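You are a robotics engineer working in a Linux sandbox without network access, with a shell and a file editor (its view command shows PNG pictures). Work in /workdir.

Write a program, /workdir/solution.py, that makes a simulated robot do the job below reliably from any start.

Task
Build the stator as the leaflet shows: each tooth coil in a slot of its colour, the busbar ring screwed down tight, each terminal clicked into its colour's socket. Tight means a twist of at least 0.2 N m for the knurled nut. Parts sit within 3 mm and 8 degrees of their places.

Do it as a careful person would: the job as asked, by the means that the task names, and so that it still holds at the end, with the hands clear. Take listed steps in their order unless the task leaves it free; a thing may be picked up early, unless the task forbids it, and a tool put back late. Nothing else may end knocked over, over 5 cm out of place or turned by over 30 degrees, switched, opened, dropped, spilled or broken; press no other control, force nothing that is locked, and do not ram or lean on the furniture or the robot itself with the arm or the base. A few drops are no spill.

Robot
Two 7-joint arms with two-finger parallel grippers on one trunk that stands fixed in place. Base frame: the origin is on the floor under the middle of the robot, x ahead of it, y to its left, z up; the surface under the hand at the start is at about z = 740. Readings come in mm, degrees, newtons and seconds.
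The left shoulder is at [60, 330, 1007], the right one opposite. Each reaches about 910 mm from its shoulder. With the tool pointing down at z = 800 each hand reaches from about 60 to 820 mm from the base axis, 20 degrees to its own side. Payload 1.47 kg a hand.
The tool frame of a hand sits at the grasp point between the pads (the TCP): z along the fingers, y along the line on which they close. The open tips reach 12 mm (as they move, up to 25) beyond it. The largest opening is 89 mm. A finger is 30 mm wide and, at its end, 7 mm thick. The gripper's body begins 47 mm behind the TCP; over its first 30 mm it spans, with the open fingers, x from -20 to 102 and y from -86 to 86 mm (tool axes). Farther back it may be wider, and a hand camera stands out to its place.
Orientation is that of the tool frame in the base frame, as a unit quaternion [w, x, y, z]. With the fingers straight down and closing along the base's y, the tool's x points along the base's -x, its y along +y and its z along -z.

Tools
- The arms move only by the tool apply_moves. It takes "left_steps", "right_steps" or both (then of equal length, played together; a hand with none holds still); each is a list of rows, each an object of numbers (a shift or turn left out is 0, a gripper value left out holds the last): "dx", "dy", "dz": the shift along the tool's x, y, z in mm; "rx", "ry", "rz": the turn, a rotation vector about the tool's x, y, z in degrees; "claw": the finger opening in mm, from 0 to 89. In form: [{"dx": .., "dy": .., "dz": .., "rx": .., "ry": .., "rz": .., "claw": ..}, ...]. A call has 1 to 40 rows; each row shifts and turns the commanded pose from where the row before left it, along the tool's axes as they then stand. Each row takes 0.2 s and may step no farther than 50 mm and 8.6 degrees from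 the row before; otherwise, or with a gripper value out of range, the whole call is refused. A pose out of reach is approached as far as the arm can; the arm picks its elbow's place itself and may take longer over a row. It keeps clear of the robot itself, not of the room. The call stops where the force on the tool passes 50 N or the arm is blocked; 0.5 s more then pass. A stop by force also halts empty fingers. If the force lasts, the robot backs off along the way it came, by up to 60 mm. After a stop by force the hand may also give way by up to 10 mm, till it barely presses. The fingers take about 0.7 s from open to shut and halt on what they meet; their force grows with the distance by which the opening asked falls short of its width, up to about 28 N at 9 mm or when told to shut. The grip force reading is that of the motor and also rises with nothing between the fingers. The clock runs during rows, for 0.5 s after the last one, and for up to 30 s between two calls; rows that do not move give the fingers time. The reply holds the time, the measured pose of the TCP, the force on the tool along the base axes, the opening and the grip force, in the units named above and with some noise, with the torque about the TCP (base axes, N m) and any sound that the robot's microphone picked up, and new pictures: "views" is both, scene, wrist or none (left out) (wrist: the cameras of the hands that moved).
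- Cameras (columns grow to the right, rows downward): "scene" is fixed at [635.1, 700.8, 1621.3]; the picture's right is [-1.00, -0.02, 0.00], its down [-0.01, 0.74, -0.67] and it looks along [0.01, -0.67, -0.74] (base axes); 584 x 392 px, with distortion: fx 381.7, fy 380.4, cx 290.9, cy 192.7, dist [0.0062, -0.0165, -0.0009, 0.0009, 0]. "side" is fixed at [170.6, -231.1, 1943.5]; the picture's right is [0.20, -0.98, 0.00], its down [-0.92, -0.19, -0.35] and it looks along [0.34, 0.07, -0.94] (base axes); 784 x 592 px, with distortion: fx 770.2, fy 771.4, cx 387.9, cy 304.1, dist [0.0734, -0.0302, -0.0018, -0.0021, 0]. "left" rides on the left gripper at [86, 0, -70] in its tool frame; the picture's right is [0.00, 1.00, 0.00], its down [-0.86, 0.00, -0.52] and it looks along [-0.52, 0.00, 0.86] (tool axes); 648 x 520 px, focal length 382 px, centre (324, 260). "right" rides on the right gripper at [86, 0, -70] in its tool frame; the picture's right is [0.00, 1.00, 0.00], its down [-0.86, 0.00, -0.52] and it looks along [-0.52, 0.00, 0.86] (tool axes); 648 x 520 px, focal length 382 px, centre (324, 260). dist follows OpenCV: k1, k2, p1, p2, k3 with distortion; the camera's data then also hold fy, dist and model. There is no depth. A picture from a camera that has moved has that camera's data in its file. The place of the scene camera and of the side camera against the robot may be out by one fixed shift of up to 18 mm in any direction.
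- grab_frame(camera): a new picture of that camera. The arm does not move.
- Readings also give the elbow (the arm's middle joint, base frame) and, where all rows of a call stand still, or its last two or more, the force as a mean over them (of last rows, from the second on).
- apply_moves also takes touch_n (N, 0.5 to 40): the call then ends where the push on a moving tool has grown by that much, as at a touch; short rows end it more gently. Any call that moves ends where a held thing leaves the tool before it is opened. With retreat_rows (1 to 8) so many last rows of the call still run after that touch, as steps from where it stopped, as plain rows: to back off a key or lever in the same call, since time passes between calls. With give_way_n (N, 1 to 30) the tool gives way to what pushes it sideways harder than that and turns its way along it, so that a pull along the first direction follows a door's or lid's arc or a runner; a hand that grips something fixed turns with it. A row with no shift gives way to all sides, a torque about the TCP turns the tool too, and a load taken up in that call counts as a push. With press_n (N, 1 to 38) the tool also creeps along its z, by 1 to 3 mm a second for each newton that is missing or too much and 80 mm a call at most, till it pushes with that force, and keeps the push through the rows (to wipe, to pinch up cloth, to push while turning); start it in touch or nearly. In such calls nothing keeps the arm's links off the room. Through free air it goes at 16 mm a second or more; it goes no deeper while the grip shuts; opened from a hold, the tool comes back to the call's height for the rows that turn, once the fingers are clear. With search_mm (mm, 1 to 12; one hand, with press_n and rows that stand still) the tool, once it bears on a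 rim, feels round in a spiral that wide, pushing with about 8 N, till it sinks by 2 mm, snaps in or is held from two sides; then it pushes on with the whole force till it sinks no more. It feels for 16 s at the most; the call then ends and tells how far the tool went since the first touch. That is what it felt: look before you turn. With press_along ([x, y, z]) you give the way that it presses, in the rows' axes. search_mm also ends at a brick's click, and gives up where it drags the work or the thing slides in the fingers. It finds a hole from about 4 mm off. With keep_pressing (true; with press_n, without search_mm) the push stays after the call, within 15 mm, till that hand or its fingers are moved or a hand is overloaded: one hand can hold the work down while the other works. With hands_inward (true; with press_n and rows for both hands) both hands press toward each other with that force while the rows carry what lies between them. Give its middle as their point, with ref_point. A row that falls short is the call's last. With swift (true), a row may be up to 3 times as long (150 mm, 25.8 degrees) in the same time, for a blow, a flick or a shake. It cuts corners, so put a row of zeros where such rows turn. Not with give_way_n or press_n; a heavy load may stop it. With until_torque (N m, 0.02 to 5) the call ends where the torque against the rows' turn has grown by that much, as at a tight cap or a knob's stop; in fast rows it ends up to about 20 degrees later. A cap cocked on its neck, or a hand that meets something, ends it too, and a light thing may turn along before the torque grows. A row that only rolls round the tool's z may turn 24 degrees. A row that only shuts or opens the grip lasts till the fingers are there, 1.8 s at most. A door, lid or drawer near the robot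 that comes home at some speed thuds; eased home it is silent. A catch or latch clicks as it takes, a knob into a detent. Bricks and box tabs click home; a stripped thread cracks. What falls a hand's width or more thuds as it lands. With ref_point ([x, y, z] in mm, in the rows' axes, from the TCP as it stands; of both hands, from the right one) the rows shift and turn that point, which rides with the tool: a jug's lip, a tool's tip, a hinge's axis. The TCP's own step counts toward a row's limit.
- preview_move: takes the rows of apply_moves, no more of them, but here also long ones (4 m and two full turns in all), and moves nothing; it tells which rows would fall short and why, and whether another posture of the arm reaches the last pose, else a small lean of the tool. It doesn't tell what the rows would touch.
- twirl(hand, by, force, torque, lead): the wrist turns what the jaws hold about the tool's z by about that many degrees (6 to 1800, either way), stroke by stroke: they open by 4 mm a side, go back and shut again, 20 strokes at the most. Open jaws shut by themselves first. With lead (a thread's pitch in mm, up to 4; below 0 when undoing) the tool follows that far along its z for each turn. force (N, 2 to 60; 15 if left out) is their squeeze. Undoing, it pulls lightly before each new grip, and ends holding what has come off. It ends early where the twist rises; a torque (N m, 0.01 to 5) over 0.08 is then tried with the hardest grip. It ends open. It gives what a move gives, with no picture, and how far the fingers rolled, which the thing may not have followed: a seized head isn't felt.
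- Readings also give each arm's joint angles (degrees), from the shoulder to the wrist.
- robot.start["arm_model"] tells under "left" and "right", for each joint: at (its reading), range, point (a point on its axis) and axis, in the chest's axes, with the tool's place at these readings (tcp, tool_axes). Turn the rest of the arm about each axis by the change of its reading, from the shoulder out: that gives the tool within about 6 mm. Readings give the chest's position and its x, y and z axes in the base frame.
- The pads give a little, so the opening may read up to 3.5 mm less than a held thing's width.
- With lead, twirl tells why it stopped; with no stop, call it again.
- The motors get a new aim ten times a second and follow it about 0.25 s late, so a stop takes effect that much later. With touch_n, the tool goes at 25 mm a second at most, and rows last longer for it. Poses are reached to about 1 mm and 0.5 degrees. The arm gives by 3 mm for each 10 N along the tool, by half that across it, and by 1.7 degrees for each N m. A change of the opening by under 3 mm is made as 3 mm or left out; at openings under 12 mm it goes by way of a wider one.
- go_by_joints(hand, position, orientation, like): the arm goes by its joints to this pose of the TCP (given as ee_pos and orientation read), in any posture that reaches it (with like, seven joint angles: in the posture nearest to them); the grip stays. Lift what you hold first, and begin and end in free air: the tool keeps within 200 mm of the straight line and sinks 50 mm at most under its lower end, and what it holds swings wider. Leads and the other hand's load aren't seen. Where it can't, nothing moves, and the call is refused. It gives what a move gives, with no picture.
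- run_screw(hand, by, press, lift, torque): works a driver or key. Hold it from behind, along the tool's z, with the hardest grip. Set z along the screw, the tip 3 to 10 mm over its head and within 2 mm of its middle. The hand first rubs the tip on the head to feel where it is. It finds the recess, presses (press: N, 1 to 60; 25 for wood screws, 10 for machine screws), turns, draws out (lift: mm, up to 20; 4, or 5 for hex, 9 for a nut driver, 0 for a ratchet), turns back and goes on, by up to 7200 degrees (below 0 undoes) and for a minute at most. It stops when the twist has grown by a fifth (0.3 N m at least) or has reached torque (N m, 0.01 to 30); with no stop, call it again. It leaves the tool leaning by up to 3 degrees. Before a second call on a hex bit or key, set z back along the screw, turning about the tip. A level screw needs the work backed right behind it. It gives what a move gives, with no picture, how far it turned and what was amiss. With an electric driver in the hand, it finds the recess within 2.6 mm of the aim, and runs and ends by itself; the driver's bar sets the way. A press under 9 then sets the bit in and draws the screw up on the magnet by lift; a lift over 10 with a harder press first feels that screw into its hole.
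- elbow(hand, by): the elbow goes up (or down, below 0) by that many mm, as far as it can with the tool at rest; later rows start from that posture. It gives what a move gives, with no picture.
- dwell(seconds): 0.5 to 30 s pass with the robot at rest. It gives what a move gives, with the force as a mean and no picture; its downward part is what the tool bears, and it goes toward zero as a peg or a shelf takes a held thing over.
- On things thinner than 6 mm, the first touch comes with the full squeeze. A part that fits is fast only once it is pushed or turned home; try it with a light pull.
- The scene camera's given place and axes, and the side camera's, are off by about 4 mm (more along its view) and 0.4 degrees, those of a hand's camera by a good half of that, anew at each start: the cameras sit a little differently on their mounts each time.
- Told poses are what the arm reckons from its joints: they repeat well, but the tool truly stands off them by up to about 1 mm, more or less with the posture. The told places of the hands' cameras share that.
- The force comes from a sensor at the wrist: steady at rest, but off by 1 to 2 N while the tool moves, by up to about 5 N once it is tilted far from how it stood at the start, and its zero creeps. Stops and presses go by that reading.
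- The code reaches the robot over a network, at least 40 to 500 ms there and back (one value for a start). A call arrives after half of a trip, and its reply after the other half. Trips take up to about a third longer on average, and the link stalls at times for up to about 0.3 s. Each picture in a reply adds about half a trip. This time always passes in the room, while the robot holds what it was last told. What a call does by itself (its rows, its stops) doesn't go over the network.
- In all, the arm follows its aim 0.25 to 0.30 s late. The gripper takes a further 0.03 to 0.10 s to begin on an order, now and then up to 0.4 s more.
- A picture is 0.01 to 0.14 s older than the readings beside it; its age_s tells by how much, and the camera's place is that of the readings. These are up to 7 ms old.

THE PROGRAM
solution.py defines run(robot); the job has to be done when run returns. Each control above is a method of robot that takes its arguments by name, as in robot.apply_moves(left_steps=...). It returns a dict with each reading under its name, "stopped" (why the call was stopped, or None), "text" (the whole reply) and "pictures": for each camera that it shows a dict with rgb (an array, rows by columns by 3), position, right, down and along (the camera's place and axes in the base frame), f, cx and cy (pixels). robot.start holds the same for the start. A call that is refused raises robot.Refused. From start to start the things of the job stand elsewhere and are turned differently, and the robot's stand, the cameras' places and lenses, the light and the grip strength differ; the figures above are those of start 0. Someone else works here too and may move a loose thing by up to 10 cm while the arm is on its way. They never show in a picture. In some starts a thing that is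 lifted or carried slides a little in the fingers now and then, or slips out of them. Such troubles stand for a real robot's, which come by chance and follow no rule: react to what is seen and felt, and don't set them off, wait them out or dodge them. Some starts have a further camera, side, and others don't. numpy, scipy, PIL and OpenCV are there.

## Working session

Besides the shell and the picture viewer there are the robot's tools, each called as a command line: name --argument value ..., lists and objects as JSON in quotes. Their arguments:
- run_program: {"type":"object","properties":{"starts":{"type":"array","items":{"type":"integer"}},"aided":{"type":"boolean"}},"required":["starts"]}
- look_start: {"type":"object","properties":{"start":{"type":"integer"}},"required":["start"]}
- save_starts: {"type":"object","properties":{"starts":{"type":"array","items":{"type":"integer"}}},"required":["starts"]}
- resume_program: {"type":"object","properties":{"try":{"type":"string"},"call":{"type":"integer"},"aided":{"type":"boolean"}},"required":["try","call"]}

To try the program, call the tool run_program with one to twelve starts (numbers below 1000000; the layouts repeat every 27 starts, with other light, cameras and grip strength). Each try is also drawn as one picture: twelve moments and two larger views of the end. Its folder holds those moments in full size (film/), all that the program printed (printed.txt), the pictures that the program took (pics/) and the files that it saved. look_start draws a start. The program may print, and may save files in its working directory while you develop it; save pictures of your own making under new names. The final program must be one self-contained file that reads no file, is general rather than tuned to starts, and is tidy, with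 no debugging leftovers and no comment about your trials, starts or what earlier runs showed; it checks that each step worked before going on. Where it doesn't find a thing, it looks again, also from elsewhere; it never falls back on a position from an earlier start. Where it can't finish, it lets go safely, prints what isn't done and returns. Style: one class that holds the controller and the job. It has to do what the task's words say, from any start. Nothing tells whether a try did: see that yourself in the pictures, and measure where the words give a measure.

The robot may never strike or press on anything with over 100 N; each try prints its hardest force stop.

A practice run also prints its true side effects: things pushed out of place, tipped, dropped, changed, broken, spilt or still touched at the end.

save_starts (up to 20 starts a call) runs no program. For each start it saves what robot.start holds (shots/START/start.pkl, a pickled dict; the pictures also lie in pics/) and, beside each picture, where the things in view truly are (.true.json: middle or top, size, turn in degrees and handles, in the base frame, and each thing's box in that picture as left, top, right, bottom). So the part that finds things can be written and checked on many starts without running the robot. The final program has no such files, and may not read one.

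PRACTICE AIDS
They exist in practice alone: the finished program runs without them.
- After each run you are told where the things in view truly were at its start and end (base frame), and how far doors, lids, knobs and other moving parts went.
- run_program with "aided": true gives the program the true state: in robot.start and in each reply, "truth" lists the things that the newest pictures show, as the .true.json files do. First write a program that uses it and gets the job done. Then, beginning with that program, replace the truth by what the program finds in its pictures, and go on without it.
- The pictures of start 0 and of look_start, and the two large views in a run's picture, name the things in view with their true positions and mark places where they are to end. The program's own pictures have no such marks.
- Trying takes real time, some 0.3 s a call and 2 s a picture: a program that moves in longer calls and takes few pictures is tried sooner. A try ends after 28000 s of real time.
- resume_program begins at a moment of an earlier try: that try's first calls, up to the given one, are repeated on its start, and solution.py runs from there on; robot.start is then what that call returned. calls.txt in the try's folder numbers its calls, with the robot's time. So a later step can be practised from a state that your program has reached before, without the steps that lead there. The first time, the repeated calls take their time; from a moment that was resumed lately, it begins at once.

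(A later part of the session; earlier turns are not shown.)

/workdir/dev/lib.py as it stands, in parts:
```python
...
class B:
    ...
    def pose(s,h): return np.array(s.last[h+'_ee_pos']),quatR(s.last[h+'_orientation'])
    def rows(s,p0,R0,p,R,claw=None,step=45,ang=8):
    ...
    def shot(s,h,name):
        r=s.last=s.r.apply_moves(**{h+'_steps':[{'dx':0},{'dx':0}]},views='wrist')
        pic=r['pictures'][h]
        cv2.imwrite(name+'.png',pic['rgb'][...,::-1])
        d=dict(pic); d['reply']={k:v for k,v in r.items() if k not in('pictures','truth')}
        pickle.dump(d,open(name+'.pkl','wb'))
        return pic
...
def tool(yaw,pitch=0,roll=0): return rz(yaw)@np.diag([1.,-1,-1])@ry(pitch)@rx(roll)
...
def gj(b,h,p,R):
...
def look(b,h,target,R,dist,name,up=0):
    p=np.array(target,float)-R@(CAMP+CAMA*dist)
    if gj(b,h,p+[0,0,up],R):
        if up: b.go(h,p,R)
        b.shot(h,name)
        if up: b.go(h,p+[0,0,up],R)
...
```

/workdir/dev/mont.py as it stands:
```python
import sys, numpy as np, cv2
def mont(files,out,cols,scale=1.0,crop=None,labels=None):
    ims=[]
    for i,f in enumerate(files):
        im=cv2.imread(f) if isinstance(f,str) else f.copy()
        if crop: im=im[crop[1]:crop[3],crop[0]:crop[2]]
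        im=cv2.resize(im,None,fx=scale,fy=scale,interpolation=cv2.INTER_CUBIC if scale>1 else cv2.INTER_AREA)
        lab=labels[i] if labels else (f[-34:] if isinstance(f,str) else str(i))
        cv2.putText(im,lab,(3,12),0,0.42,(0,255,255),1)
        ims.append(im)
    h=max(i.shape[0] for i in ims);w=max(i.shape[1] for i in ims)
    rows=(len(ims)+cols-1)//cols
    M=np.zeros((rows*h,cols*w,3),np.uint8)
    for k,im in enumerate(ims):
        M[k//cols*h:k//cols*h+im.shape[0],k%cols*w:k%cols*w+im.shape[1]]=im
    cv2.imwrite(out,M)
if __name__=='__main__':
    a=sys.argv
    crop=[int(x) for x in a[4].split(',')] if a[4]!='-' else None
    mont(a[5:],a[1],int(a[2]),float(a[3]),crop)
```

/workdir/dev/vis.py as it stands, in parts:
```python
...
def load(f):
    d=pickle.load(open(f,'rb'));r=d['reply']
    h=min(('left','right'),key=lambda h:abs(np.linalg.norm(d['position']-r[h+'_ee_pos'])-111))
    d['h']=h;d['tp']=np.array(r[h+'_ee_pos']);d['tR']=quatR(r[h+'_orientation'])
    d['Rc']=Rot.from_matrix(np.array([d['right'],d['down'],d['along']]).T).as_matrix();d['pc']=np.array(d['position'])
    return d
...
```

```bash
cd /workdir; d=$(ls -d runs/* | tail -1); cat $d/printed.txt | cut -c1-330;  python3 dev/mont.py tmp/m.png 3 1 - $d/{pre,pre2,grip,up,hover,hover2}.png
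```

```text
gj left [ 400.  480. 1050.] ike 0.0 [-24. -21.   0. 124.   0.  77. 126.] err [ 0.1  0.7 -0.3] [-0.03 -0.11  0.13] stop None q [-25.3, -20.9, 1.2, 124.2, 0.5, 76.7, 125.6] t 6.3
gj right [ 441.5 -285.8  900. ] ike 0.0 [  7. -11.  -0. 141.  -0.  50. -21.] err [-0.3 -0.4  0.2] [ 0.03 -0.11 -0.13] stop None q [8.3, -11.2, -1.7, 140.6, -0.5, 50.7, -21.1] t 9.4
[0.1, 0, 0] [-0.2 -0.1 -0.3] [0.001, 0.97, 0.243, -0.002]
[0.2, 0, 0] [1.1 0.1 0. ] [0.001, 0.97, 0.243, -0.002]
[0.3, 0, 0] [0.  0.  0.1] [0.001, 0.97, 0.243, -0.002]
[0.5, 0, 0] [0. 0. 0.] [0.001, 0.97, 0.243, -0.002]
[1, 0, 0] [ 1.2  0.1 -0.2] [0.001, 0.97, 0.243, -0.002]
[-1, 0, 0] [-0.8 -0.1 -0.2] [0.001, 0.97, 0.243, -0.002]
[0, 0.2, 0] [0. 0. 0.] [0.001, 0.97, 0.243, -0.002]
[0, 0.5, 0] [0.  1.1 0. ] [0.001, 0.97, 0.243, -0.002]
[0, -0.5, 0] [ 0.  -0.1  0. ] [0.001, 0.97, 0.243, -0.002]
[0, 0, 0.3] [-0.1  0.   0. ] [0.001, 0.97, 0.243, -0.002]
[0, 0, -0.3] [0.1 0.  0. ] [0.001, 0.97, 0.243, -0.002]
[0, 0, 0] [0. 0. 0.] [0.001, 0.97, 0.243, -0.002]
[0, 0, 0] [-0.1  0.   0. ] [0.001, 0.97, 0.243, -0.002]
[0, 0, -20] [  0.4  -0.7 -19.3] [0.001, 0.97, 0.242, -0.002]
[0, 0, 20] [-0.5  0.5 19.1] [0.0, 0.97, 0.243, -0.001]
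[20, 0, 0] [20.2 -0.7  0.9] [0.001, 0.97, 0.243, -0.002]
[-20, 0, 0] [-20.1   0.8  -0.1] [0.001, 0.97, 0.243, -0.001]
servo [[20.23, 0.21], [0.5, 0.29], [0.45, 0.67], [0.37, 0.26], [0.73, 0.26], [0.76, 0.43]]
servo [[9.98, 0.41], [0.74, 0.28], [0.88, 0.44], [0.5, 0.25], [0.22, 0.42], [0.5, 0.38]]
servo [[10.13, 0.56], [0.33, 0.28], [0.53, 0.37], [0.83, 0.26], [0.15, 0.56], [0.42, 0.28]]
servo [[9.71, 0.38], [0.62, 0.34], [0.45, 0.46], [1.45, 0.5], [0.55, 0.2], [0.58, 0.28]]
go right [ 441.5 -285.8  850. ] err [-0.5  0.1  0.5] [ 0.11 -0.44  0.09] stop None q [8.2, -5.3, -1.6, 144.0, -0.3, 41.8, -21.1] F [-0.2, 0.0, 0.1] w 44.8 t 46.0
servo [[34.6, 0.47], [0.57, 0.47], [0.67, 0.17], [0.49, 0.4], [0.48, 0.17], [1.58, 0.17]]
grip [441.3, -285.7, 814.9] F [0.1, -0.5, -0.1] T [-0.03, 0.04, 0.01] w 24.3 28.2 t 53.4 None []
go right [ 441.5 -285.8  930. ] err [-0.2  0.4  0.1] [-0.11 -0.03 -0.24] stop None q [8.0, -13.9, -1.3, 137.9, -0.5, 56.0, -21.3] F [0.2, 0.0, -1.9] w 24.3 t 55.9
up [441.3, -285.4, 930.1] F [0.2, 0.0, -1.9] T [0.0, 0.03, 0.0] w 24.3 27.9 t 55.9 None []
gj right [613.4 -72.6 930. ] ike 0.0 [25. 29. -0. 84.  0. 67. 75.] err [0.2 0.1 0.1] [-0.26 -0.01 -0.31] stop None q [25.8, 29.3, -1.2, 83.3, 0.6, 67.6, 74.3] t 59.7
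servo [[49.2, 0.4], [0.5, 0.16], [1.06, 0.16], [1.03, 0.16], [0.46, 0.31], [0.44, 0.16]]
0 0 from 0.19 0.44 to 0.38 -0.11 depth 6.7 [613.8, -72.4, 871.2] F [0.3, 0.2, -1.9] T [-0.04, 0.04, 0.02] w 24.3 27.5 t 73.3 None []
0 0.5 from 0.09 0.79 to 0.43 0.11 depth 6.6 [613.7, -72.2, 871.3] F [0.5, -0.1, -2.2] T [-0.01, 0.01, -0.01] w 24.3 27.5 t 81.5 None []
0 -0.5 from 0.57 -0.66 to 0.69 -0.37 depth 6.1 [614.2, -72.4, 871.8] F [0.1, -0.1, -1.8] T [0.04, 0.05, 0.01] w 24.3 27.3 t 89.7 None []
0 1 from 0.19 1.22 to 0.08 0.01 depth 4.8 [613.5, -72.5, 873.1] F [0.4, -0.2, -1.8] T [-0.01, -0.02, 0.0] w 24.3 28.5 t 98.1 stopped in row 9 (right hand): the force on the tool changed by as much as was asked; the commanded pose now lies on the row's line, as far along as the tool got ["stopped in row 9 (right hand): the force 
0 -1 from 0.25 -1.04 to 0.33 -0.33 depth 4.9 [613.9, -72.6, 873.0] F [-0.4, 1.0, -1.8] T [0.06, 0.06, 0.02] w 24.3 27.9 t 106.3 stopped in row 9 (right hand): the force on the tool changed by as much as was asked; the commanded pose now lies on the row's line, as far along as the tool got ["stopped in row 9 (right hand): the for
0.5 0 from 0.44 -0.03 to 0.47 -0.31 depth 7.1 [614.0, -72.5, 870.8] F [-0.2, 0.5, -1.9] T [-0.05, -0.02, 0.0] w 24.3 28.2 t 114.6 None []
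-0.5 0 from -0.71 0.15 to 0.21 0.16 depth 4.9 [613.5, -72.3, 873.0] F [2.3, 0.4, -1.3] T [0.15, -0.1, 0.0] w 24.3 27.8 t 122.8 None []
1 0 from 1.15 0.03 to 0.94 -0.06 depth 5.5 [614.2, -72.0, 872.4] F [-0.4, -0.3, -1.7] T [-0.02, -0.01, 0.0] w 24.3 27.8 t 131.2 None []
-1 0 from -1.08 0.33 to -0.67 -0.27 depth 3.1 [613.1, -73.2, 874.8] F [1.6, -0.3, -1.7] T [-0.04, -0.09, -0.02] w 24.3 28.1 t 139.3 stopped in row 8 (right hand): the force on the tool changed by as much as was asked; the commanded pose now lies on the row's line, as far along as the tool got ["stopped in row 8 (right hand): the
0 1.6 from 0.52 1.47 to 0.73 0.77 depth 3.3 [613.5, -71.5, 874.6] F [0.9, -1.3, -1.3] T [-0.07, -0.06, -0.01] w 24.3 28.3 t 147.7 stopped in row 9 (right hand): the force on the tool changed by as much as was asked; the commanded pose now lies on the row's line, as far along as the tool got ["stopped in row 9 (right hand): the f
0 -1.6 from -0.01 -2.13 to 0.04 -1.91 depth 0.6 [614.7, -74.0, 877.3] F [0.0, 0.2, -1.6] T [-0.03, 0.01, 0.01] w 24.3 27.9 t 155.4 stopped in row 6 (right hand): the force on the tool changed by as much as was asked; the commanded pose now lies on the row's line, as far along as the tool got ["stopped in row 6 (right hand): the 
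1.6 0 from 1.88 -0.19 to 1.20 -0.53 depth 2.6 [614.7, -72.2, 875.3] F [0.2, -0.3, -1.4] T [0.04, 0.06, 0.0] w 24.3 27.9 t 163.5 stopped in row 9 (right hand): the force on the tool changed by as much as was asked; the commanded pose now lies on the row's line, as far along as the tool got ["stopped in row 9 (right hand): the for
-1.6 0 from -2.15 0.45 to -1.31 -0.26 depth 3.4 [612.6, -73.6, 874.5] F [0.4, 0.1, -2.1] T [0.01, 0.0, 0.0] w 24.3 27.6 t 171.7 stopped in row 9 (right hand): the force on the tool changed by as much as was asked; the commanded pose now lies on the row's line, as far along as the tool got ["stopped in row 9 (right hand): the for
```

View /workdir/tmp/m.png

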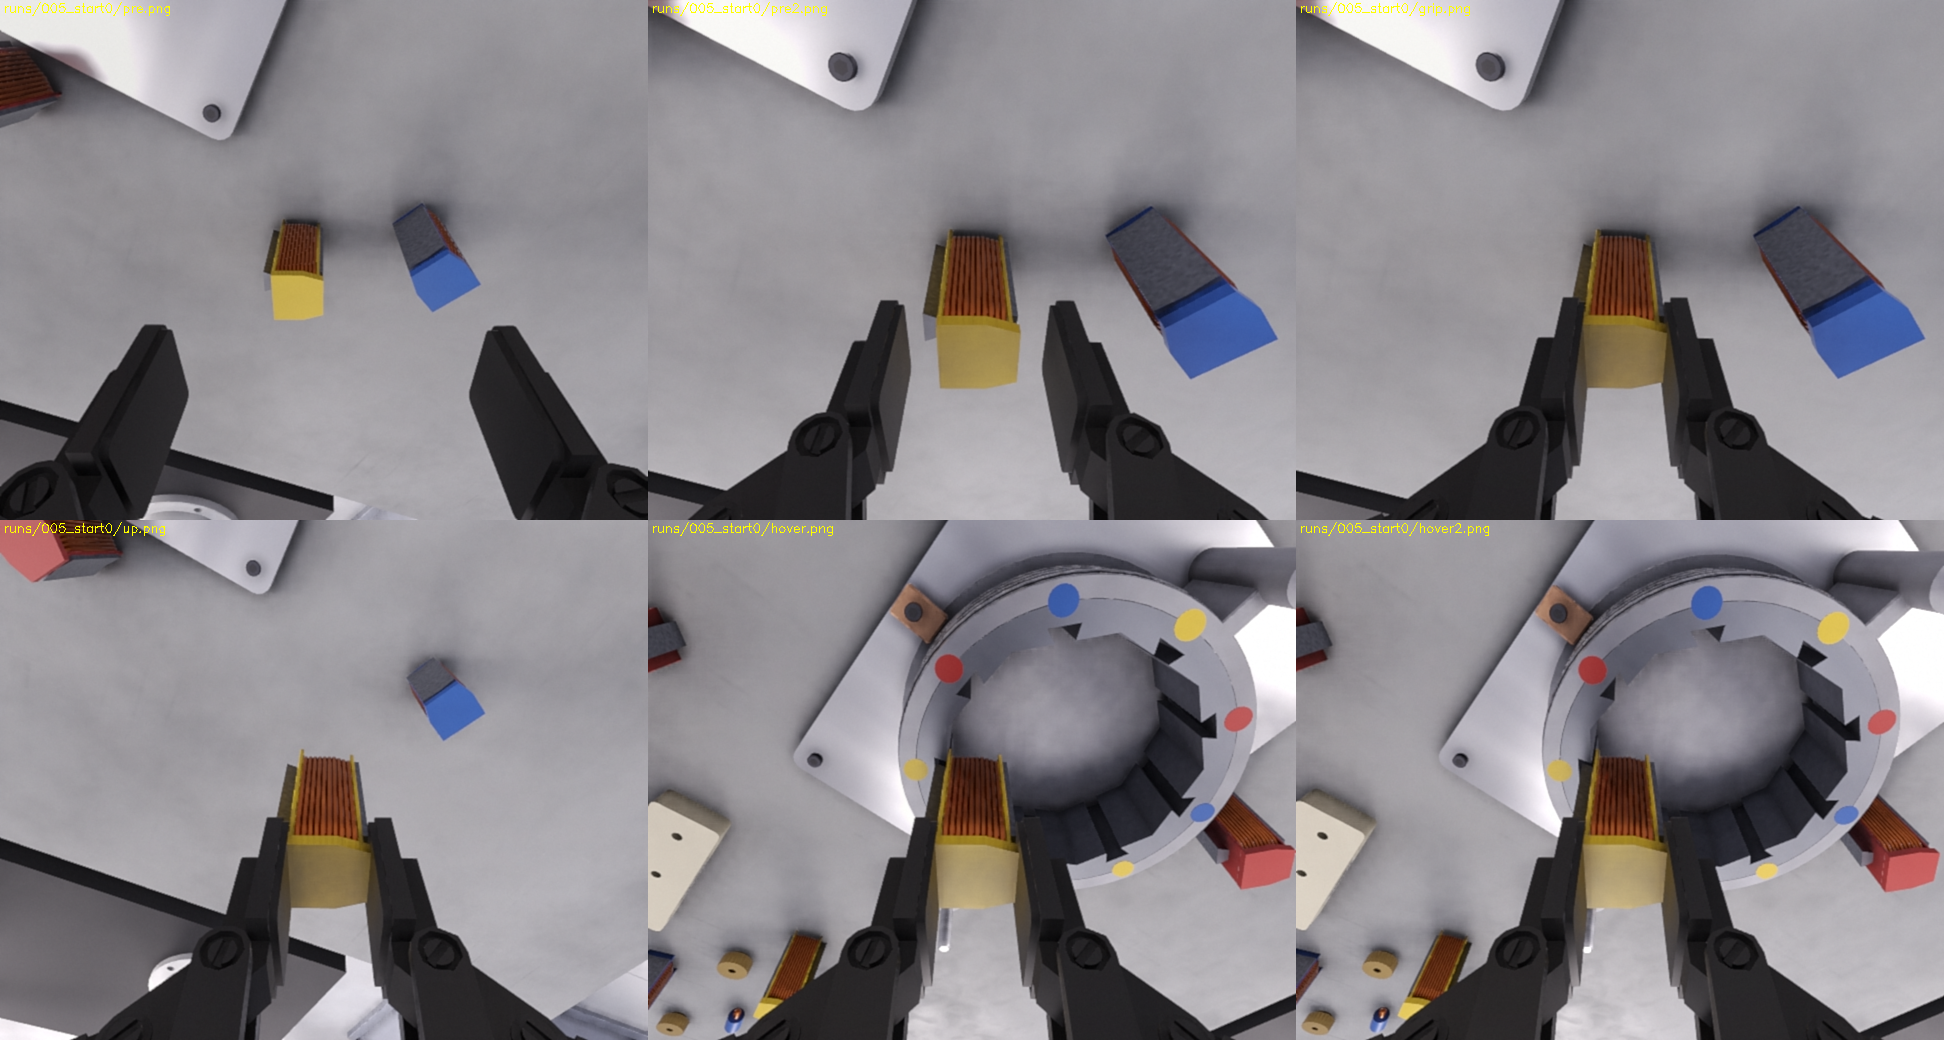

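```bash
cd /workdir; cat >> dev/lib.py <<'E'
class C(B):
    """with commanded pose tracking"""
    def __init__(s,robot):
        B.__init__(s,robot); s.cmd={h:s.pose(h) for h in('left','right')}
    def j(s,h,p,R):
        if gj(s,h,p,R): s.cmd[h]=(np.array(p,float),R)
    def m(s,h,p=None,R=None,claw=None,step=30,tag=None,**kw):
        p0,R0=s.cmd[h]
        p=p0 if p is None else np.array(p,float); R=R0 if R is None else R
        s.last=s.r.apply_moves(**{h+'_steps':s.rows(p0,R0,p,R,claw,step)},**kw)
        if s.last['stopped'] and np.linalg.norm(p-p0)>0:
            u=(p-p0)/np.linalg.norm(p-p0); s.cmd[h]=(p0+u*((s.pose(h)[0]-p0)@u),R)
        else: s.cmd[h]=(p,R)
        if tag: s.show(h,tag)
    def d(s,h,d,**kw): s.m(h,s.cmd[h][0]+d,**kw)
    def sync(s,h): s.cmd[h]=s.pose(h)
    def show(s,h,tag):
        l=s.last;print(tag,l[h+'_ee_pos'],'F',l[h+'_force'],'T',l[h+'_torque'],'w',l[h+'_grip_width'],l[h+'_grip_force'],'t',l['time'],[x[:200] for x in l['text'].split('\n') if not x.startswith(('left_','right_','chest','time','left j','right j'))])
    def truth(s,name):
        return [t for t in s.last.get('truth',[]) if name in t['name']]
def tip(w): return 12+np.sqrt(55**2-(w/2-8.93)**2)-42.04
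def U(a): return np.array([np.cos(np.radians(a)),np.sin(np.radians(a)),0])
Z=np.array([0,0,1.])
E
cat > solution.py <<'E'
import sys
sys.path.insert(0,'/workdir/dev')
from lib import *
def run(robot):
    b=C(robot);h='right';H=np.array([580.5,-100.2,0])
    b.j('left',[400,480,1050],tool(150))
    R=tool(28)
    c=np.array([440,-283,0])-3.2*U(118)
    b.j(h,c+[0,0,880],R)
    b.m(h,c+[0,0,802+24.9-11],claw=45)
    b.m(h,claw=0,tag='grip')
    b.m(h,c+[0,0,930])
    R=tool(40-90);s=H+43*U(40)
    b.j(h,s+[0,0,930],R)
    z0=802+62+13.9
    b.m(h,s+[0,0,z0+3])
    for i in range(4): b.d(h,-10*Z,step=2,touch_n=8,tag='in')
    b.m(h,s+Z*(815.5+24.9),step=2,touch_n=8,tag='in')
    b.m(h,claw=32,tag='open');b.shot(h,'released');print([t for t in b.truth('yellow tooth')])
    b.d(h,Z*15);b.m(h,claw=0)
    b.d(h,-Z*20,step=2,touch_n=5,tag='press')
    b.m(h,s+Z*950)
    # ring
    o=np.array([736,-505,0])-5*U(120)-13.4*U(210);g=o+60.2*U(210)
    R=tool(120)
    b.j(h,g+Z*880,R);b.m(h,claw=68)
    b.m(h,g+Z*(741.5+tip(50)));b.shot(h,'ringpre')
    b.m(h,claw=0,tag='ringgrip')
    b.d(h,Z*20,tag='lift');b.shot(h,'ringup');print(b.truth('ring'))
    b.m(h,g+Z*920)
    g=H+[60.2,0,0];R=tool(-90)
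    b.j(h,g+Z*920,R);b.m(h,g+Z*(845.5+tip(50)+4));b.shot(h,'ringhover');print(b.truth('ring'))
    look(b,'left',H+[0,40,840],tool(120,-35),260,'ringside');b.sync('left')
    b.d(h,-Z*8,step=1,touch_n=4,tag='ringin')
    b.shot('left','ringside2')
    if b.cmd[h][0][2]>845.5+tip(50)-2.5:
        b.last=robot.apply_moves(right_steps=[{'dx':0}]*3,press_n=8,search_mm=4);b.show(h,'search');b.sync(h)
        b.shot('left','ringside3')
    b.m(h,np.r_[b.cmd[h][0][:2],815+tip(50)],step=2,touch_n=8,tag='ringin')
    b.m(h,claw=62,tag='open');b.shot(h,'ringrel');b.shot('left','ringside4');print(b.truth('ring'))
    b.d(h,Z*100)
    b.j(h,[400,-480,1050],tool(-150))
    h='left';b.j(h,[500,200,1000],tool(90))
    c=np.array([637,379,0]);R=tool(0)
    b.j(h,c+Z*880,R);b.m(h,claw=44);b.m(h,c+Z*(742+24.7));b.m(h,claw=0,tag='nutgrip');b.m(h,c+Z*920,tag='up');b.shot(h,'nutup')
    s=H+[0,90,0];R=tool(30)
    b.j(h,s+Z*920,R);b.m(h,s+Z*(846+24.7+4));b.shot(h,'nuthover')
    b.d(h,-Z*12,step=1,touch_n=4,tag='nuttouch');print(b.truth('nut'))
    for i in range(3):
        b.last=robot.twirl(hand=h,by=720,force=15,torque=0.3,lead=1.0);b.show(h,'twirl');b.sync(h);b.shot(h,f'nut{i}');print(b.truth('nut'))
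E
```

```text
(no output)
```

run_program --starts '[0]' --aided true

```text
start 0: the program ran to its end; ended at 232 s after 56 calls; force stops 0; side effects: none; picture: runs/006_start0/film.png
truly, at the start (base frame, mm): red tooth coil middle [773.0, 2.0, 771.0], turned -135.0 degrees; yellow tooth coil middle [440.0, -283.0, 771.0], turned 118.0 degrees; blue tooth coil middle [519.0, 333.0, 771.0], turned 179.0 degrees; red tooth coil middle [456.0, -123.0, 771.0], turned 55.0 degrees; yellow tooth coil middle [509.0, 176.0, 771.0], turned 2.0 degrees; blue tooth coil middle [681.0, 292.0, 771.0], turned 106.0 degrees; red tooth coil middle [785.0, 90.0, 771.0], turned 74.0 degrees; yellow tooth coil middle [591.0, 181.0, 771.0], turned -169.0 degrees; blue tooth coil middle [481.0, -345.0, 771.0], turned -112.0 degrees; busbar ring middle [736.0, -505.0, 746.0], turned 120.0 degrees; knurled nut middle [637.0, 379.0, 747.0], turned -25.0 degrees; knurled nut middle [628.0, 241.0, 747.0], turned 174.0 degrees; red terminal middle [563.0, 72.0, 747.0], turned 112.0 degrees; yellow terminal middle [542.0, 250.0, 747.0], turned 89.0 degrees; blue terminal middle [592.0, 330.0, 747.0], turned -77.0 degrees; terminal holder middle [715.0, 160.0, 747.0], turned -90.0 degrees
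truly, at the end (base frame, mm): red tooth coil middle [773.0, 2.0, 771.0], turned -135.0 degrees; yellow tooth coil middle [615.0, -70.0, 785.0], turned 40.0 degrees; blue tooth coil middle [519.0, 333.0, 771.0], turned 179.0 degrees; red tooth coil middle [456.0, -123.0, 771.0], turned 55.0 degrees; yellow tooth coil middle [509.0, 176.0, 771.0], turned 2.0 degrees; blue tooth coil middle [681.0, 292.0, 771.0], turned 106.0 degrees; red tooth coil middle [785.0, 90.0, 771.0], turned 74.0 degrees; yellow tooth coil middle [591.0, 181.0, 771.0], turned -169.0 degrees; blue tooth coil middle [481.0, -345.0, 771.0], turned -112.0 degrees; busbar ring middle [593.0, -104.0, 822.0], turned -90.0 degrees; knurled nut middle [580.0, -10.0, 836.0], turned -122.0 degrees; knurled nut middle [628.0, 241.0, 747.0], turned 174.0 degrees; red terminal middle [563.0, 72.0, 747.0], turned 112.0 degrees; yellow terminal middle [542.0, 250.0, 747.0], turned 89.0 degrees; blue terminal middle [592.0, 330.0, 747.0], turned -77.0 degrees; terminal holder middle [715.0, 160.0, 747.0], turned -90.0 degrees
76.8, 126.4] t 72.9
gj left [ 500.  200. 1000.] ike 0.0 [ 17.  -3.  -0. 115.  -0.  68. 106.] err [-0.2  0.7  0.8] [-0.08 -0.41 -0.16] stop None q [15.8, -3.5, 0.4, 115.3, 0.4, 67.9, 106.1] t 74.7
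gj left [637. 379. 880.] ike 0.0 [-5. 26. -0. 97.  0. 57. -5.] err [-0.4  0.3 -0.2] [0. 0. 0.] stop None q [-3.9, 25.5, -1.2, 97.7, 0.7, 56.8, -5.3] t 77.7
nutgrip [636.6, 379.0, 766.9] F [-0.1, -0.2, -0.2] T [0.01, 0.0, 0.02] w 25.6 27.6 t 81.6 []
up [636.7, 379.2, 919.6] F [0.2, 0.2, -0.7] T [-0.02, 0.04, 0.0] w 25.6 28.0 t 83.4 []
gj left [580.5 -10.2 920. ] ike 0.0 [33. 32. -0. 81.  0. 67. 63.] err [-0.4 -0.2  0. ] [0.08 0.14 0.2 ] stop None q [32.7, 32.0, 0.7, 80.8, -0.6, 67.3, 63.3] t 86.8
nuttouch [579.9, -10.3, 868.8] F [-0.4, -0.1, -0.5] T [0.01, 0.04, 0.0] w 25.6 28.0 t 91.5 ["stopped in row 10 (left hand): the force on the tool changed by as much as was asked; the commanded pose now lies on the row's line, as far along as the tool got"]
[{'name': 'knurled nut', 'centre': [581.0, -10.0, 849.0], 'size': [26.0, 26.0, 14.0], 'yaw': 5.0, 'tilt': 1, 'foot_top_z': [842.0, 856.0]}, {'name': 'knurled nut', 'centre': [628.0, 241.0, 747.0], 'size': [26.0, 26.0, 14.0], 'yaw': 174.0, 'tilt': 0, 'foot_top_z': [740.0, 754.0]}]
twirl [580.1, -9.8, 867.8] F [-0.5, -0.4, 0.1] T [0.05, -0.06, 0.02] w 38.4 0.0 t 132.2 ['fingers rolled: 720.0', 'strokes: 5']
[{'name': 'knurled nut', 'centre': [580.0, -10.0, 840.0], 'size': [26.0, 26.0, 14.0], 'yaw': 5.0, 'tilt': 0, 'foot_top_z': [833.0, 847.0]}, {'name': 'knurled nut', 'centre': [628.0, 241.0, 747.0], 'size': [26.0, 26.0, 14.0], 'yaw': 174.0, 'tilt': 0, 'foot_top_z': [740.0, 754.0]}]
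twirl [579.7, -9.9, 867.0] F [-0.4, -0.3, 0.1] T [0.04, -0.05, 0.02] w 38.4 0.1 t 182.5 ['fingers rolled: 720.0', 'strokes: 5']
[{'name': 'knurled nut', 'centre': [580.0, -10.0, 838.0], 'size': [26.0, 26.0, 14.0], 'yaw': 6.0, 'tilt': 0, 'foot_top_z': [831.0, 845.0]}, {'name': 'knurled nut', 'centre': [628.0, 241.0, 747.0], 'size': [26.0, 26.0, 14.0], 'yaw': 174.0, 'tilt': 0, 'foot_top_z': [740.0, 754.0]}]
twirl [579.9, -12.7, 870.2] F [-0.2, 0.0, 0.1] T [0.0, -0.02, 0.0] w 0.0 22.5 t 230.7 ['fingers rolled: 498.0', 'strokes: 4', 'stopped: the grip shut on nothing']
[{'name': 'knurled nut', 'centre': [580.0, -10.0, 836.0], 'size': [26.0, 26.0, 14.0], 'yaw': -122.0, 'tilt': 0, 'foot_top_z': [829.0, 843.0]}, {'name': 'knurled nut', 'centre': [628.0, 241.0, 747.0], 'size': [26.0, 26.0, 14.0], 'yaw': 174.0, 'tilt': 0, 'foot_top_z': [740.0, 754.0]}]
```

```bash
cd /workdir; d=$(ls -d runs/* | tail -1); grep -v ^gj $d/printed.txt | cut -c1-500;  python3 dev/mont.py tmp/m.png 3 1 - $d/{released,ringup,ringhover,ringside,ringside2,ringside4,nutup,nuthover,nut2}.png
```

```text
grip [441.5, -285.5, 815.4] F [0.3, -0.3, 0.5] T [0.02, 0.03, 0.01] w 24.3 27.6 t 11.9 []
in [613.8, -72.4, 870.6] F [-0.1, 0.2, -1.9] T [-0.01, 0.0, 0.0] w 24.3 27.8 t 18.6 []
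in [613.7, -72.5, 860.7] F [-0.1, 0.3, -1.8] T [0.0, 0.0, 0.01] w 24.3 28.0 t 20.3 []
in [613.1, -72.4, 850.2] F [0.0, 0.1, -1.8] T [-0.01, -0.01, 0.01] w 24.3 28.4 t 21.9 []
in [613.5, -72.5, 840.2] F [0.2, -0.1, -2.0] T [0.02, 0.02, 0.01] w 24.3 27.9 t 23.5 []
in [613.7, -72.5, 840.6] F [0.3, 0.0, -2.1] T [0.02, 0.05, 0.01] w 24.3 28.1 t 24.4 []
open [613.7, -72.5, 840.7] F [0.4, 0.1, -0.3] T [-0.01, 0.05, 0.01] w 32.0 0.0 t 25.4 []
[{'name': 'yellow tooth coil', 'centre': [615.0, -70.0, 785.0], 'size': [31.0, 27.0, 62.0], 'yaw': 40.0, 'tilt': 0, 'foot_top_z': [754.0, 816.0]}, {'name': 'yellow tooth coil', 'centre': [509.0, 176.0, 771.0], 'size': [31.0, 27.0, 62.0], 'yaw': 2.0, 'tilt': 0, 'foot_top_z': [740.0, 802.0]}, {'name': 'yellow tooth coil', 'centre': [591.0, 181.0, 771.0], 'size': [31.0, 27.0, 62.0], 'yaw': -169.0, 'tilt': 0, 'foot_top_z': [740.0, 802.0]}]
press [613.9, -72.3, 840.9] F [0.0, 0.0, 0.3] T [-0.02, 0.03, 0.0] w 0.0 21.6 t 31.6 ["stopped in row 10 (right hand): the force on the tool changed by as much as was asked; the commanded pose now lies on the row's line, as far along as the tool got"]
ringgrip [697.6, -533.4, 764.3] F [-0.6, 0.3, 0.9] T [0.08, 0.11, 0.04] w 50.9 27.6 t 43.8 []
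lift [697.5, -532.6, 784.4] F [0.4, 0.5, -1.6] T [-0.14, 0.12, 0.0] w 50.9 27.5 t 44.8 []
[{'name': 'busbar ring', 'centre': [736.0, -504.0, 766.0], 'size': [210.0, 146.0, 12.0], 'yaw': 120.0, 'tilt': 0, 'foot_top_z': [759.0, 773.0]}]
[{'name': 'busbar ring', 'centre': [593.0, -105.0, 854.0], 'size': [210.0, 146.0, 12.0], 'yaw': -90.0, 'tilt': 0, 'foot_top_z': [847.0, 861.0]}]
ringin [640.8, -100.0, 864.0] F [-0.1, -0.1, -2.0] T [0.02, -0.09, 0.01] w 50.9 27.6 t 60.7 []
ringin [641.5, -99.9, 839.9] F [-0.3, -0.1, 2.8] T [-0.05, 0.03, 0.0] w 50.9 27.7 t 65.2 []
open [641.3, -99.9, 840.0] F [0.1, 0.3, -0.2] T [-0.05, 0.01, 0.01] w 62.4 0.0 t 66.6 []
[{'name': 'busbar ring', 'centre': [593.0, -104.0, 822.0], 'size': [210.0, 146.0, 12.0], 'yaw': -90.0, 'tilt': 0, 'foot_top_z': [816.0, 829.0]}]
nutgrip [636.6, 379.0, 766.9] F [-0.1, -0.2, -0.2] T [0.01, 0.0, 0.02] w 25.6 27.6 t 81.6 []
up [636.7, 379.2, 919.6] F [0.2, 0.2, -0.7] T [-0.02, 0.04, 0.0] w 25.6 28.0 t 83.4 []
nuttouch [579.9, -10.3, 868.8] F [-0.4, -0.1, -0.5] T [0.01, 0.04, 0.0] w 25.6 28.0 t 91.5 ["stopped in row 10 (left hand): the force on the tool changed by as much as was asked; the commanded pose now lies on the row's line, as far along as the tool got"]
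[{'name': 'knurled nut', 'centre': [581.0, -10.0, 849.0], 'size': [26.0, 26.0, 14.0], 'yaw': 5.0, 'tilt': 1, 'foot_top_z': [842.0, 856.0]}, {'name': 'knurled nut', 'centre': [628.0, 241.0, 747.0], 'size': [26.0, 26.0, 14.0], 'yaw': 174.0, 'tilt': 0, 'foot_top_z': [740.0, 754.0]}]
twirl [580.1, -9.8, 867.8] F [-0.5, -0.4, 0.1] T [0.05, -0.06, 0.02] w 38.4 0.0 t 132.2 ['fingers rolled: 720.0', 'strokes: 5']
[{'name': 'knurled nut', 'centre': [580.0, -10.0, 840.0], 'size': [26.0, 26.0, 14.0], 'yaw': 5.0, 'tilt': 0, 'foot_top_z': [833.0, 847.0]}, {'name': 'knurled nut', 'centre': [628.0, 241.0, 747.0], 'size': [26.0, 26.0, 14.0], 'yaw': 174.0, 'tilt': 0, 'foot_top_z': [740.0, 754.0]}]
twirl [579.7, -9.9, 867.0] F [-0.4, -0.3, 0.1] T [0.04, -0.05, 0.02] w 38.4 0.1 t 182.5 ['fingers rolled: 720.0', 'strokes: 5']
[{'name': 'knurled nut', 'centre': [580.0, -10.0, 838.0], 'size': [26.0, 26.0, 14.0], 'yaw': 6.0, 'tilt': 0, 'foot_top_z': [831.0, 845.0]}, {'name': 'knurled nut', 'centre': [628.0, 241.0, 747.0], 'size': [26.0, 26.0, 14.0], 'yaw': 174.0, 'tilt': 0, 'foot_top_z': [740.0, 754.0]}]
twirl [579.9, -12.7, 870.2] F [-0.2, 0.0, 0.1] T [0.0, -0.02, 0.0] w 0.0 22.5 t 230.7 ['fingers rolled: 498.0', 'strokes: 4', 'stopped: the grip shut on nothing']
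[{'name': 'knurled nut', 'centre': [580.0, -10.0, 836.0], 'size': [26.0, 26.0, 14.0], 'yaw': -122.0, 'tilt': 0, 'foot_top_z': [829.0, 843.0]}, {'name': 'knurled nut', 'centre': [628.0, 241.0, 747.0], 'size': [26.0, 26.0, 14.0], 'yaw': 174.0, 'tilt': 0, 'foot_top_z': [740.0, 754.0]}]
```

View /workdir/tmp/m.png

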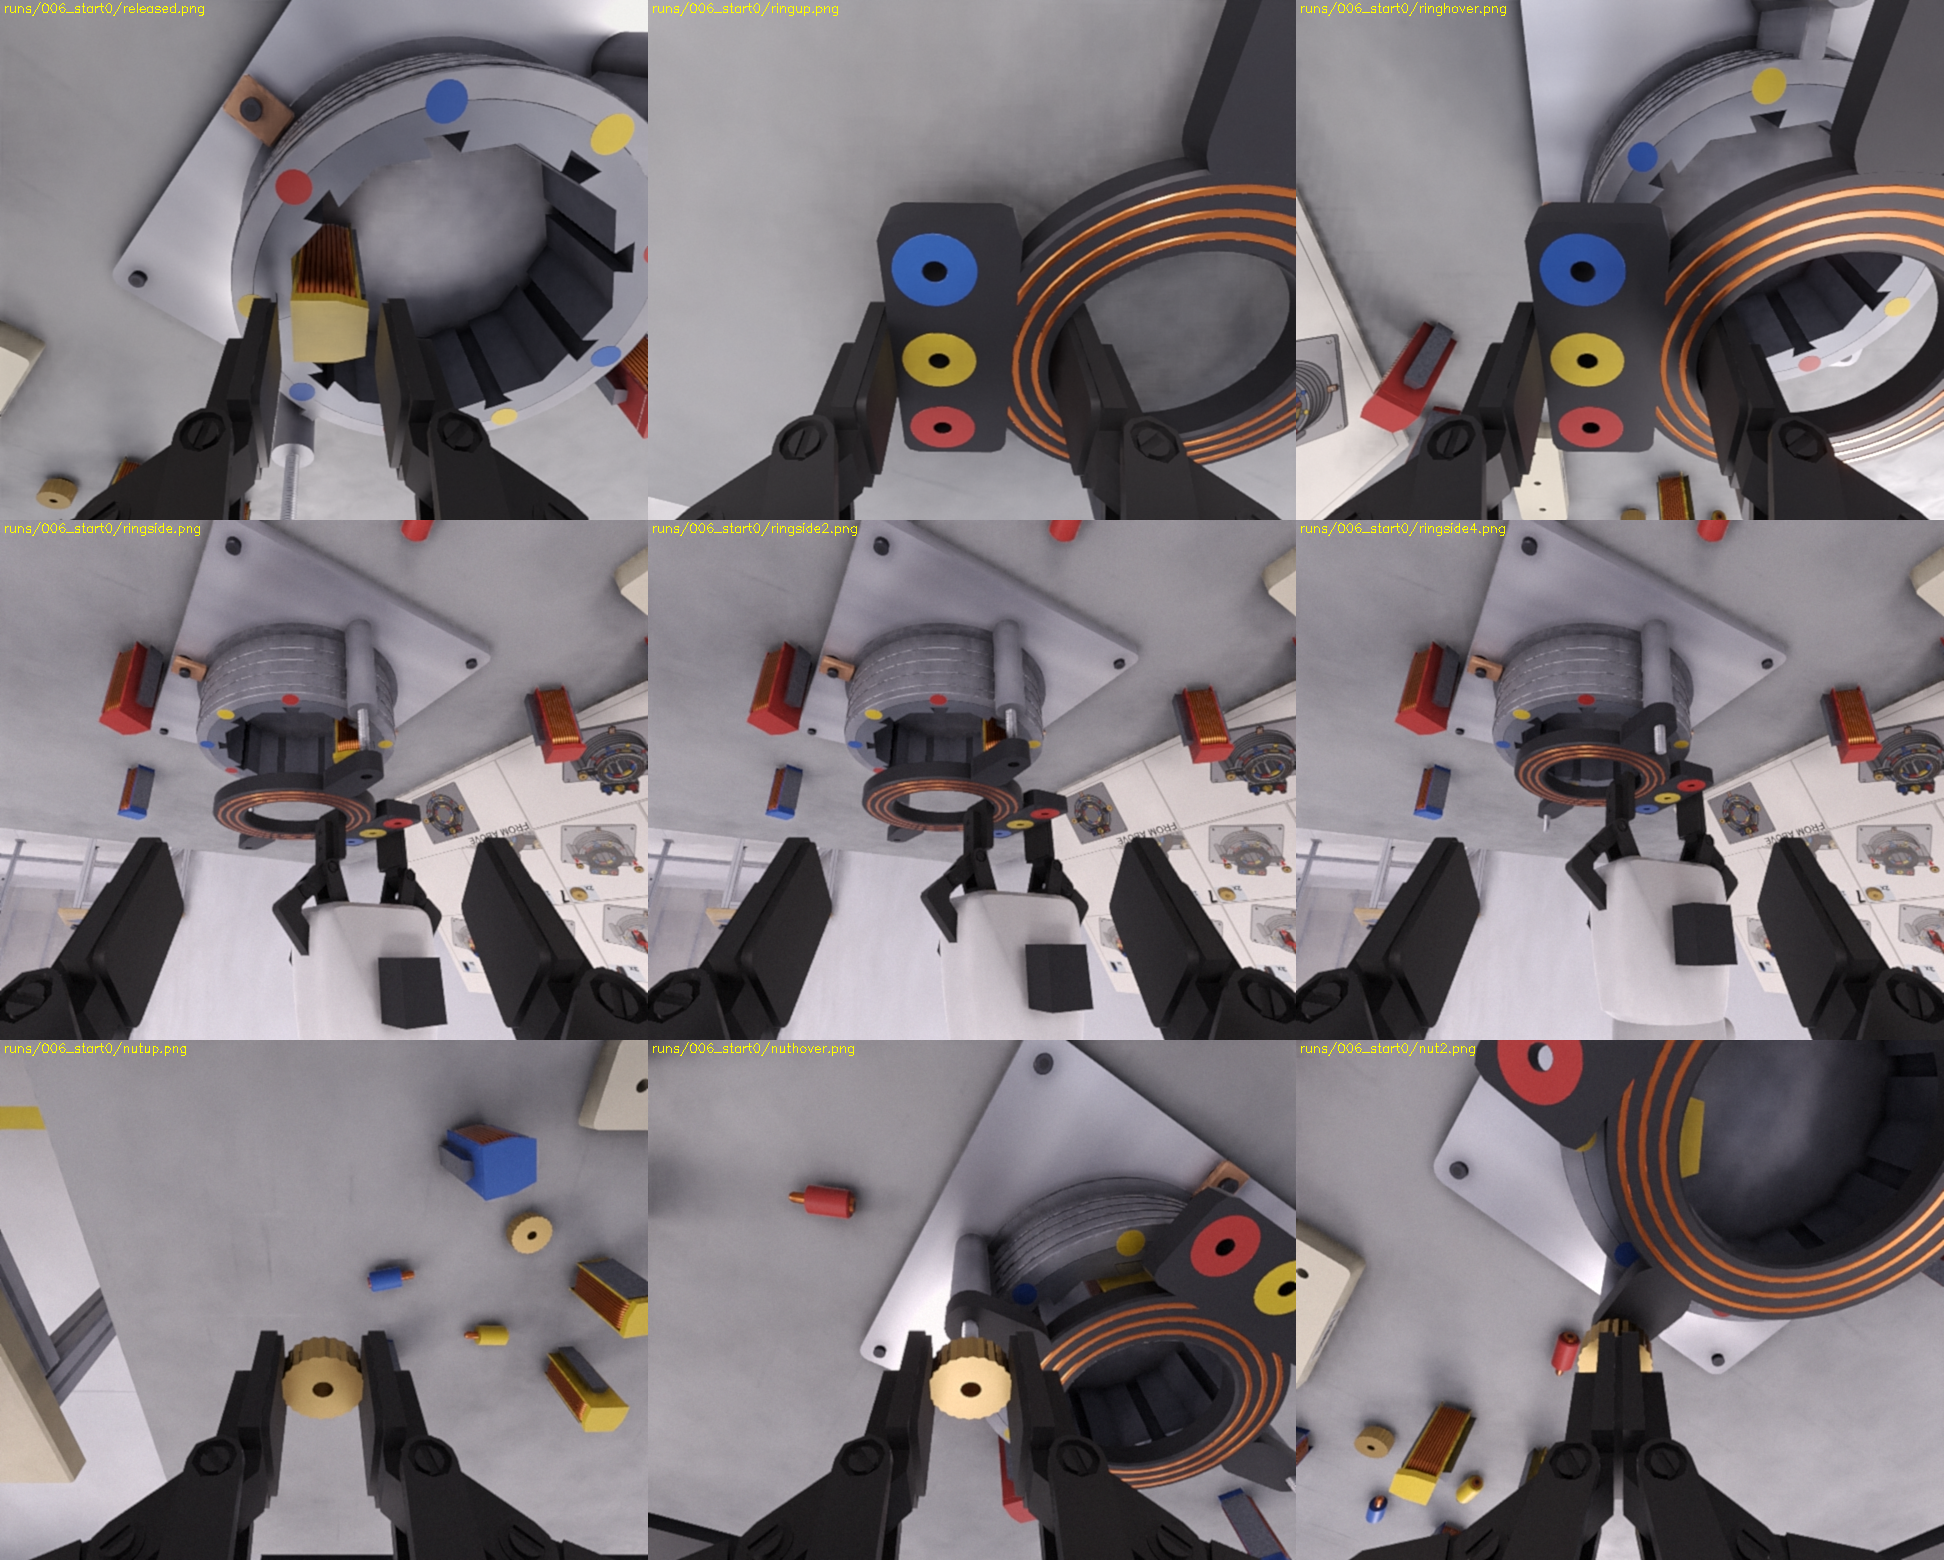

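```bash
cd /workdir; cat >> dev/lib.py <<'E'
def T(R,p):
    M=np.eye(4);M[:3,:3]=R;M[:3,3]=p;return M
E
cat > solution.py <<'E'
import sys,pickle
sys.path.insert(0,'/workdir/dev')
from lib import *
def run(robot):
    if 'arm_model' not in robot.start:
        print('no arm model'); robot.start['arm_model']=pickle.load(open('/workdir/shots/0/start.pkl','rb'))['arm_model']
    b=C(robot);H=np.array([580.5,-100.2,0]);h='left'
    s=H+[0,90,0]
    b.m(h,s+Z*880,claw=38);b.m(h,s+Z*(830+24.7),tool(30))
    b.last=robot.twirl(hand=h,by=1080,force=15,torque=0.3,lead=1.0);b.show(h,'twirl');b.sync(h);print(b.truth('nut'))
    b.last=robot.twirl(hand=h,by=90,force=15,torque=0.3,lead=1.0);b.show(h,'twirl');b.sync(h);print(b.truth('nut'))
    b.m(h,claw=0,tag='regrip')
    b.last=robot.apply_moves(left_steps=[{'rz':1.0}]*12,until_torque=0.25);b.show(h,'until');b.sync(h);print(b.last['left_orientation'])
    b.m(h,claw=38);b.shot(h,'nut');print(b.truth('nut'))
    b.d(h,Z*100)
    al=55;top=np.array([592,330,747.5])-17*U(-77)
    R=tool(-77,al);A=top+5*U(-77)-6.3*Z;p=A-R@[-15,0,24.9]
    b.j(h,p+Z*80,R);b.m(h,claw=30);b.m(h,p+Z*25);b.shot(h,'tpre');b.m(h,p,step=5,touch_n=5,tag='down');b.m(h,claw=0,tag='grip');b.shot(h,'tgrip');b.d(h,Z*160);b.shot(h,'tup');print(b.truth('blue term'))
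    G=np.linalg.inv(T(tool(-77,90),top))@T(R,p)
    M=T(tool(105),H+[72,-32,828+23.5])@G;p=M[:3,3];R=M[:3,:3]
    b.j(h,p+Z*70,R);b.m(h,p+Z*15);b.shot(h,'thover');print(b.truth('blue term'))
    look(b,'right',H+[72,-32,840],tool(-150,-25),220,'tside');b.sync('right')
    for i in range(8): 
        b.d(h,-2*Z,step=1,touch_n=4,tag='in')
        if b.last['stopped']: break
    b.shot('right','tside2');print(b.truth('blue term'))
    b.m(h,claw=22,tag='open');b.shot('right','tside3');print(b.truth('blue term'))
    b.d(h,Z*100);b.j(h,[450,350,1000],tool(120))
    h='right';s=H+[72,-32,0]
    b.j(h,s+Z*920,tool(180));b.m(h,claw=0);b.m(h,s+Z*(828+23.5+24.5+12));b.shot(h,'tpress0')
    for f in (3,6,6,6,6):
        b.d(h,-14*Z,step=1,touch_n=f,tag=f'press{f}')
    b.d(h,Z*40);b.m(h,claw=60);b.shot(h,'tpress1');print(b.truth('blue term'))
E
tail -3 runs/006_start0/calls.txt
```

```text
54 183.5 s apply_moves
55 230.7 s twirl
56 231.8 s apply_moves
```

resume_program --try "runs/006_start0" --call 56 --aided true

```text
start 0: the program ran to its end; ended at 355 s after 47 calls; force stops 0; side effects: none; picture: runs/007_start0/film.png
truly, at the start (base frame, mm): red tooth coil middle [773.0, 2.0, 771.0], turned -135.0 degrees; yellow tooth coil middle [440.0, -283.0, 771.0], turned 118.0 degrees; blue tooth coil middle [519.0, 333.0, 771.0], turned 179.0 degrees; red tooth coil middle [456.0, -123.0, 771.0], turned 55.0 degrees; yellow tooth coil middle [509.0, 176.0, 771.0], turned 2.0 degrees; blue tooth coil middle [681.0, 292.0, 771.0], turned 106.0 degrees; red tooth coil middle [785.0, 90.0, 771.0], turned 74.0 degrees; yellow tooth coil middle [591.0, 181.0, 771.0], turned -169.0 degrees; blue tooth coil middle [481.0, -345.0, 771.0], turned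 -112.0 degrees; busbar ring middle [736.0, -505.0, 746.0], turned 120.0 degrees; knurled nut middle [637.0, 379.0, 747.0], turned -25.0 degrees; knurled nut middle [628.0, 241.0, 747.0], turned 174.0 degrees; red terminal middle [563.0, 72.0, 747.0], turned 112.0 degrees; yellow terminal middle [542.0, 250.0, 747.0], turned 89.0 degrees; blue terminal middle [592.0, 330.0, 747.0], turned -77.0 degrees; terminal holder middle [715.0, 160.0, 747.0], turned -90.0 degrees
truly, at the end (base frame, mm): red tooth coil middle [773.0, 2.0, 771.0], turned -135.0 degrees; yellow tooth coil middle [615.0, -70.0, 785.0], turned 40.0 degrees; blue tooth coil middle [519.0, 333.0, 771.0], turned 179.0 degrees; red tooth coil middle [456.0, -123.0, 771.0], turned 55.0 degrees; yellow tooth coil middle [509.0, 176.0, 771.0], turned 2.0 degrees; blue tooth coil middle [681.0, 292.0, 771.0], turned 106.0 degrees; red tooth coil middle [785.0, 90.0, 771.0], turned 74.0 degrees; yellow tooth coil middle [591.0, 181.0, 771.0], turned -169.0 degrees; blue tooth coil middle [481.0, -345.0, 771.0], turned -112.0 degrees; busbar ring middle [593.0, -104.0, 822.0], turned -90.0 degrees; knurled nut middle [580.0, -10.0, 835.0], turned 99.0 degrees; knurled nut middle [628.0, 241.0, 747.0], turned 174.0 degrees; red terminal middle [563.0, 72.0, 747.0], turned 112.0 degrees; yellow terminal middle [542.0, 250.0, 747.0], turned 89.0 degrees; blue terminal middle [652.0, -131.0, 837.0], turned 106.0 degrees; leaflet middle [917.0, -92.0, 873.0], turned -91.0 degrees
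112.4, 861.3] F [1.3, 1.1, 1.6] T [-0.03, 0.19, -0.1] w 14.7 27.8 t 321.4 []
in [647.6, -112.2, 861.3] F [1.2, 0.8, 2.2] T [-0.03, 0.15, -0.07] w 14.7 28.0 t 323.0 ["stopped in row 2 (left hand): the force on the tool changed by as much as was asked; the commanded pose now lies on the row's line, as far along as the tool got"]
[{'name': 'blue terminal', 'centre': [652.0, -132.0, 837.0], 'size': [15.0, 15.0, 34.0], 'yaw': 106.0, 'tilt': 1, 'foot_top_z': [820.0, 854.0]}]
open [647.6, -112.3, 861.2] F [1.2, 1.0, 1.4] T [-0.03, 0.18, -0.09] w 21.6 0.1 t 325.2 []
[{'name': 'blue terminal', 'centre': [652.0, -132.0, 837.0], 'size': [15.0, 15.0, 34.0], 'yaw': 106.0, 'tilt': 0, 'foot_top_z': [820.0, 853.0]}]
gj left [ 450.  350. 1000.] ike 0.0 [ -3. -16.  -0. 128.  -0.  68. 117.] err [-0.1  0.   0.2] [-0.1   0.06  0.26] stop None q [-3.7, -16.5, 0.7, 128.4, 0.2, 68.0, 116.7] t 329.7
gj right [ 652.5 -132.2  920. ] ike 0.0 [  18.   33.    0.   80.   -0.   68. -162.] err [-0.2 -0.3  0. ] [-0.11 -0.11  0.23] stop None q [17.9, 32.5, 0.7, 80.0, -0.4, 67.4, -161.2] t 336.7
press3 [652.5, -131.8, 878.3] F [-0.2, 0.2, 0.7] T [-0.04, 0.0, 0.01] w 0.0 21.9 t 343.8 ["stopped in row 13 (right hand): the force on the tool changed by as much as was asked; the commanded pose now lies on the row's line, as far along as the tool got"]
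press6 [652.7, -131.5, 878.4] F [-0.2, 0.1, 0.8] T [-0.04, 0.03, 0.01] w 0.0 21.7 t 345.7 ["stopped in row 6 (right hand): the force on the tool changed by as much as was asked; the commanded pose now lies on the row's line, as far along as the tool got"]
press6 [652.7, -131.5, 878.4] F [-0.1, -0.4, 0.6] T [0.03, 0.04, 0.01] w 0.0 22.0 t 347.5 ["stopped in row 6 (right hand): the force on the tool changed by as much as was asked; the commanded pose now lies on the row's line, as far along as the tool got"]
press6 [652.8, -131.6, 878.4] F [-0.1, 0.2, 0.5] T [-0.06, 0.05, 0.0] w 0.0 21.8 t 349.3 ["stopped in row 6 (right hand): the force on the tool changed by as much as was asked; the commanded pose now lies on the row's line, as far along as the tool got"]
press6 [652.7, -131.7, 878.3] F [-0.2, 0.0, 0.5] T [0.01, 0.01, 0.01] w 0.0 22.1 t 351.2 ["stopped in row 6 (right hand): the force on the tool changed by as much as was asked; the commanded pose now lies on the row's line, as far along as the tool got"]
[{'name': 'blue terminal', 'centre': [652.0, -131.0, 837.0], 'size': [15.0, 15.0, 34.0], 'yaw': 106.0, 'tilt': 0, 'foot_top_z': [820.0, 853.0]}]
```

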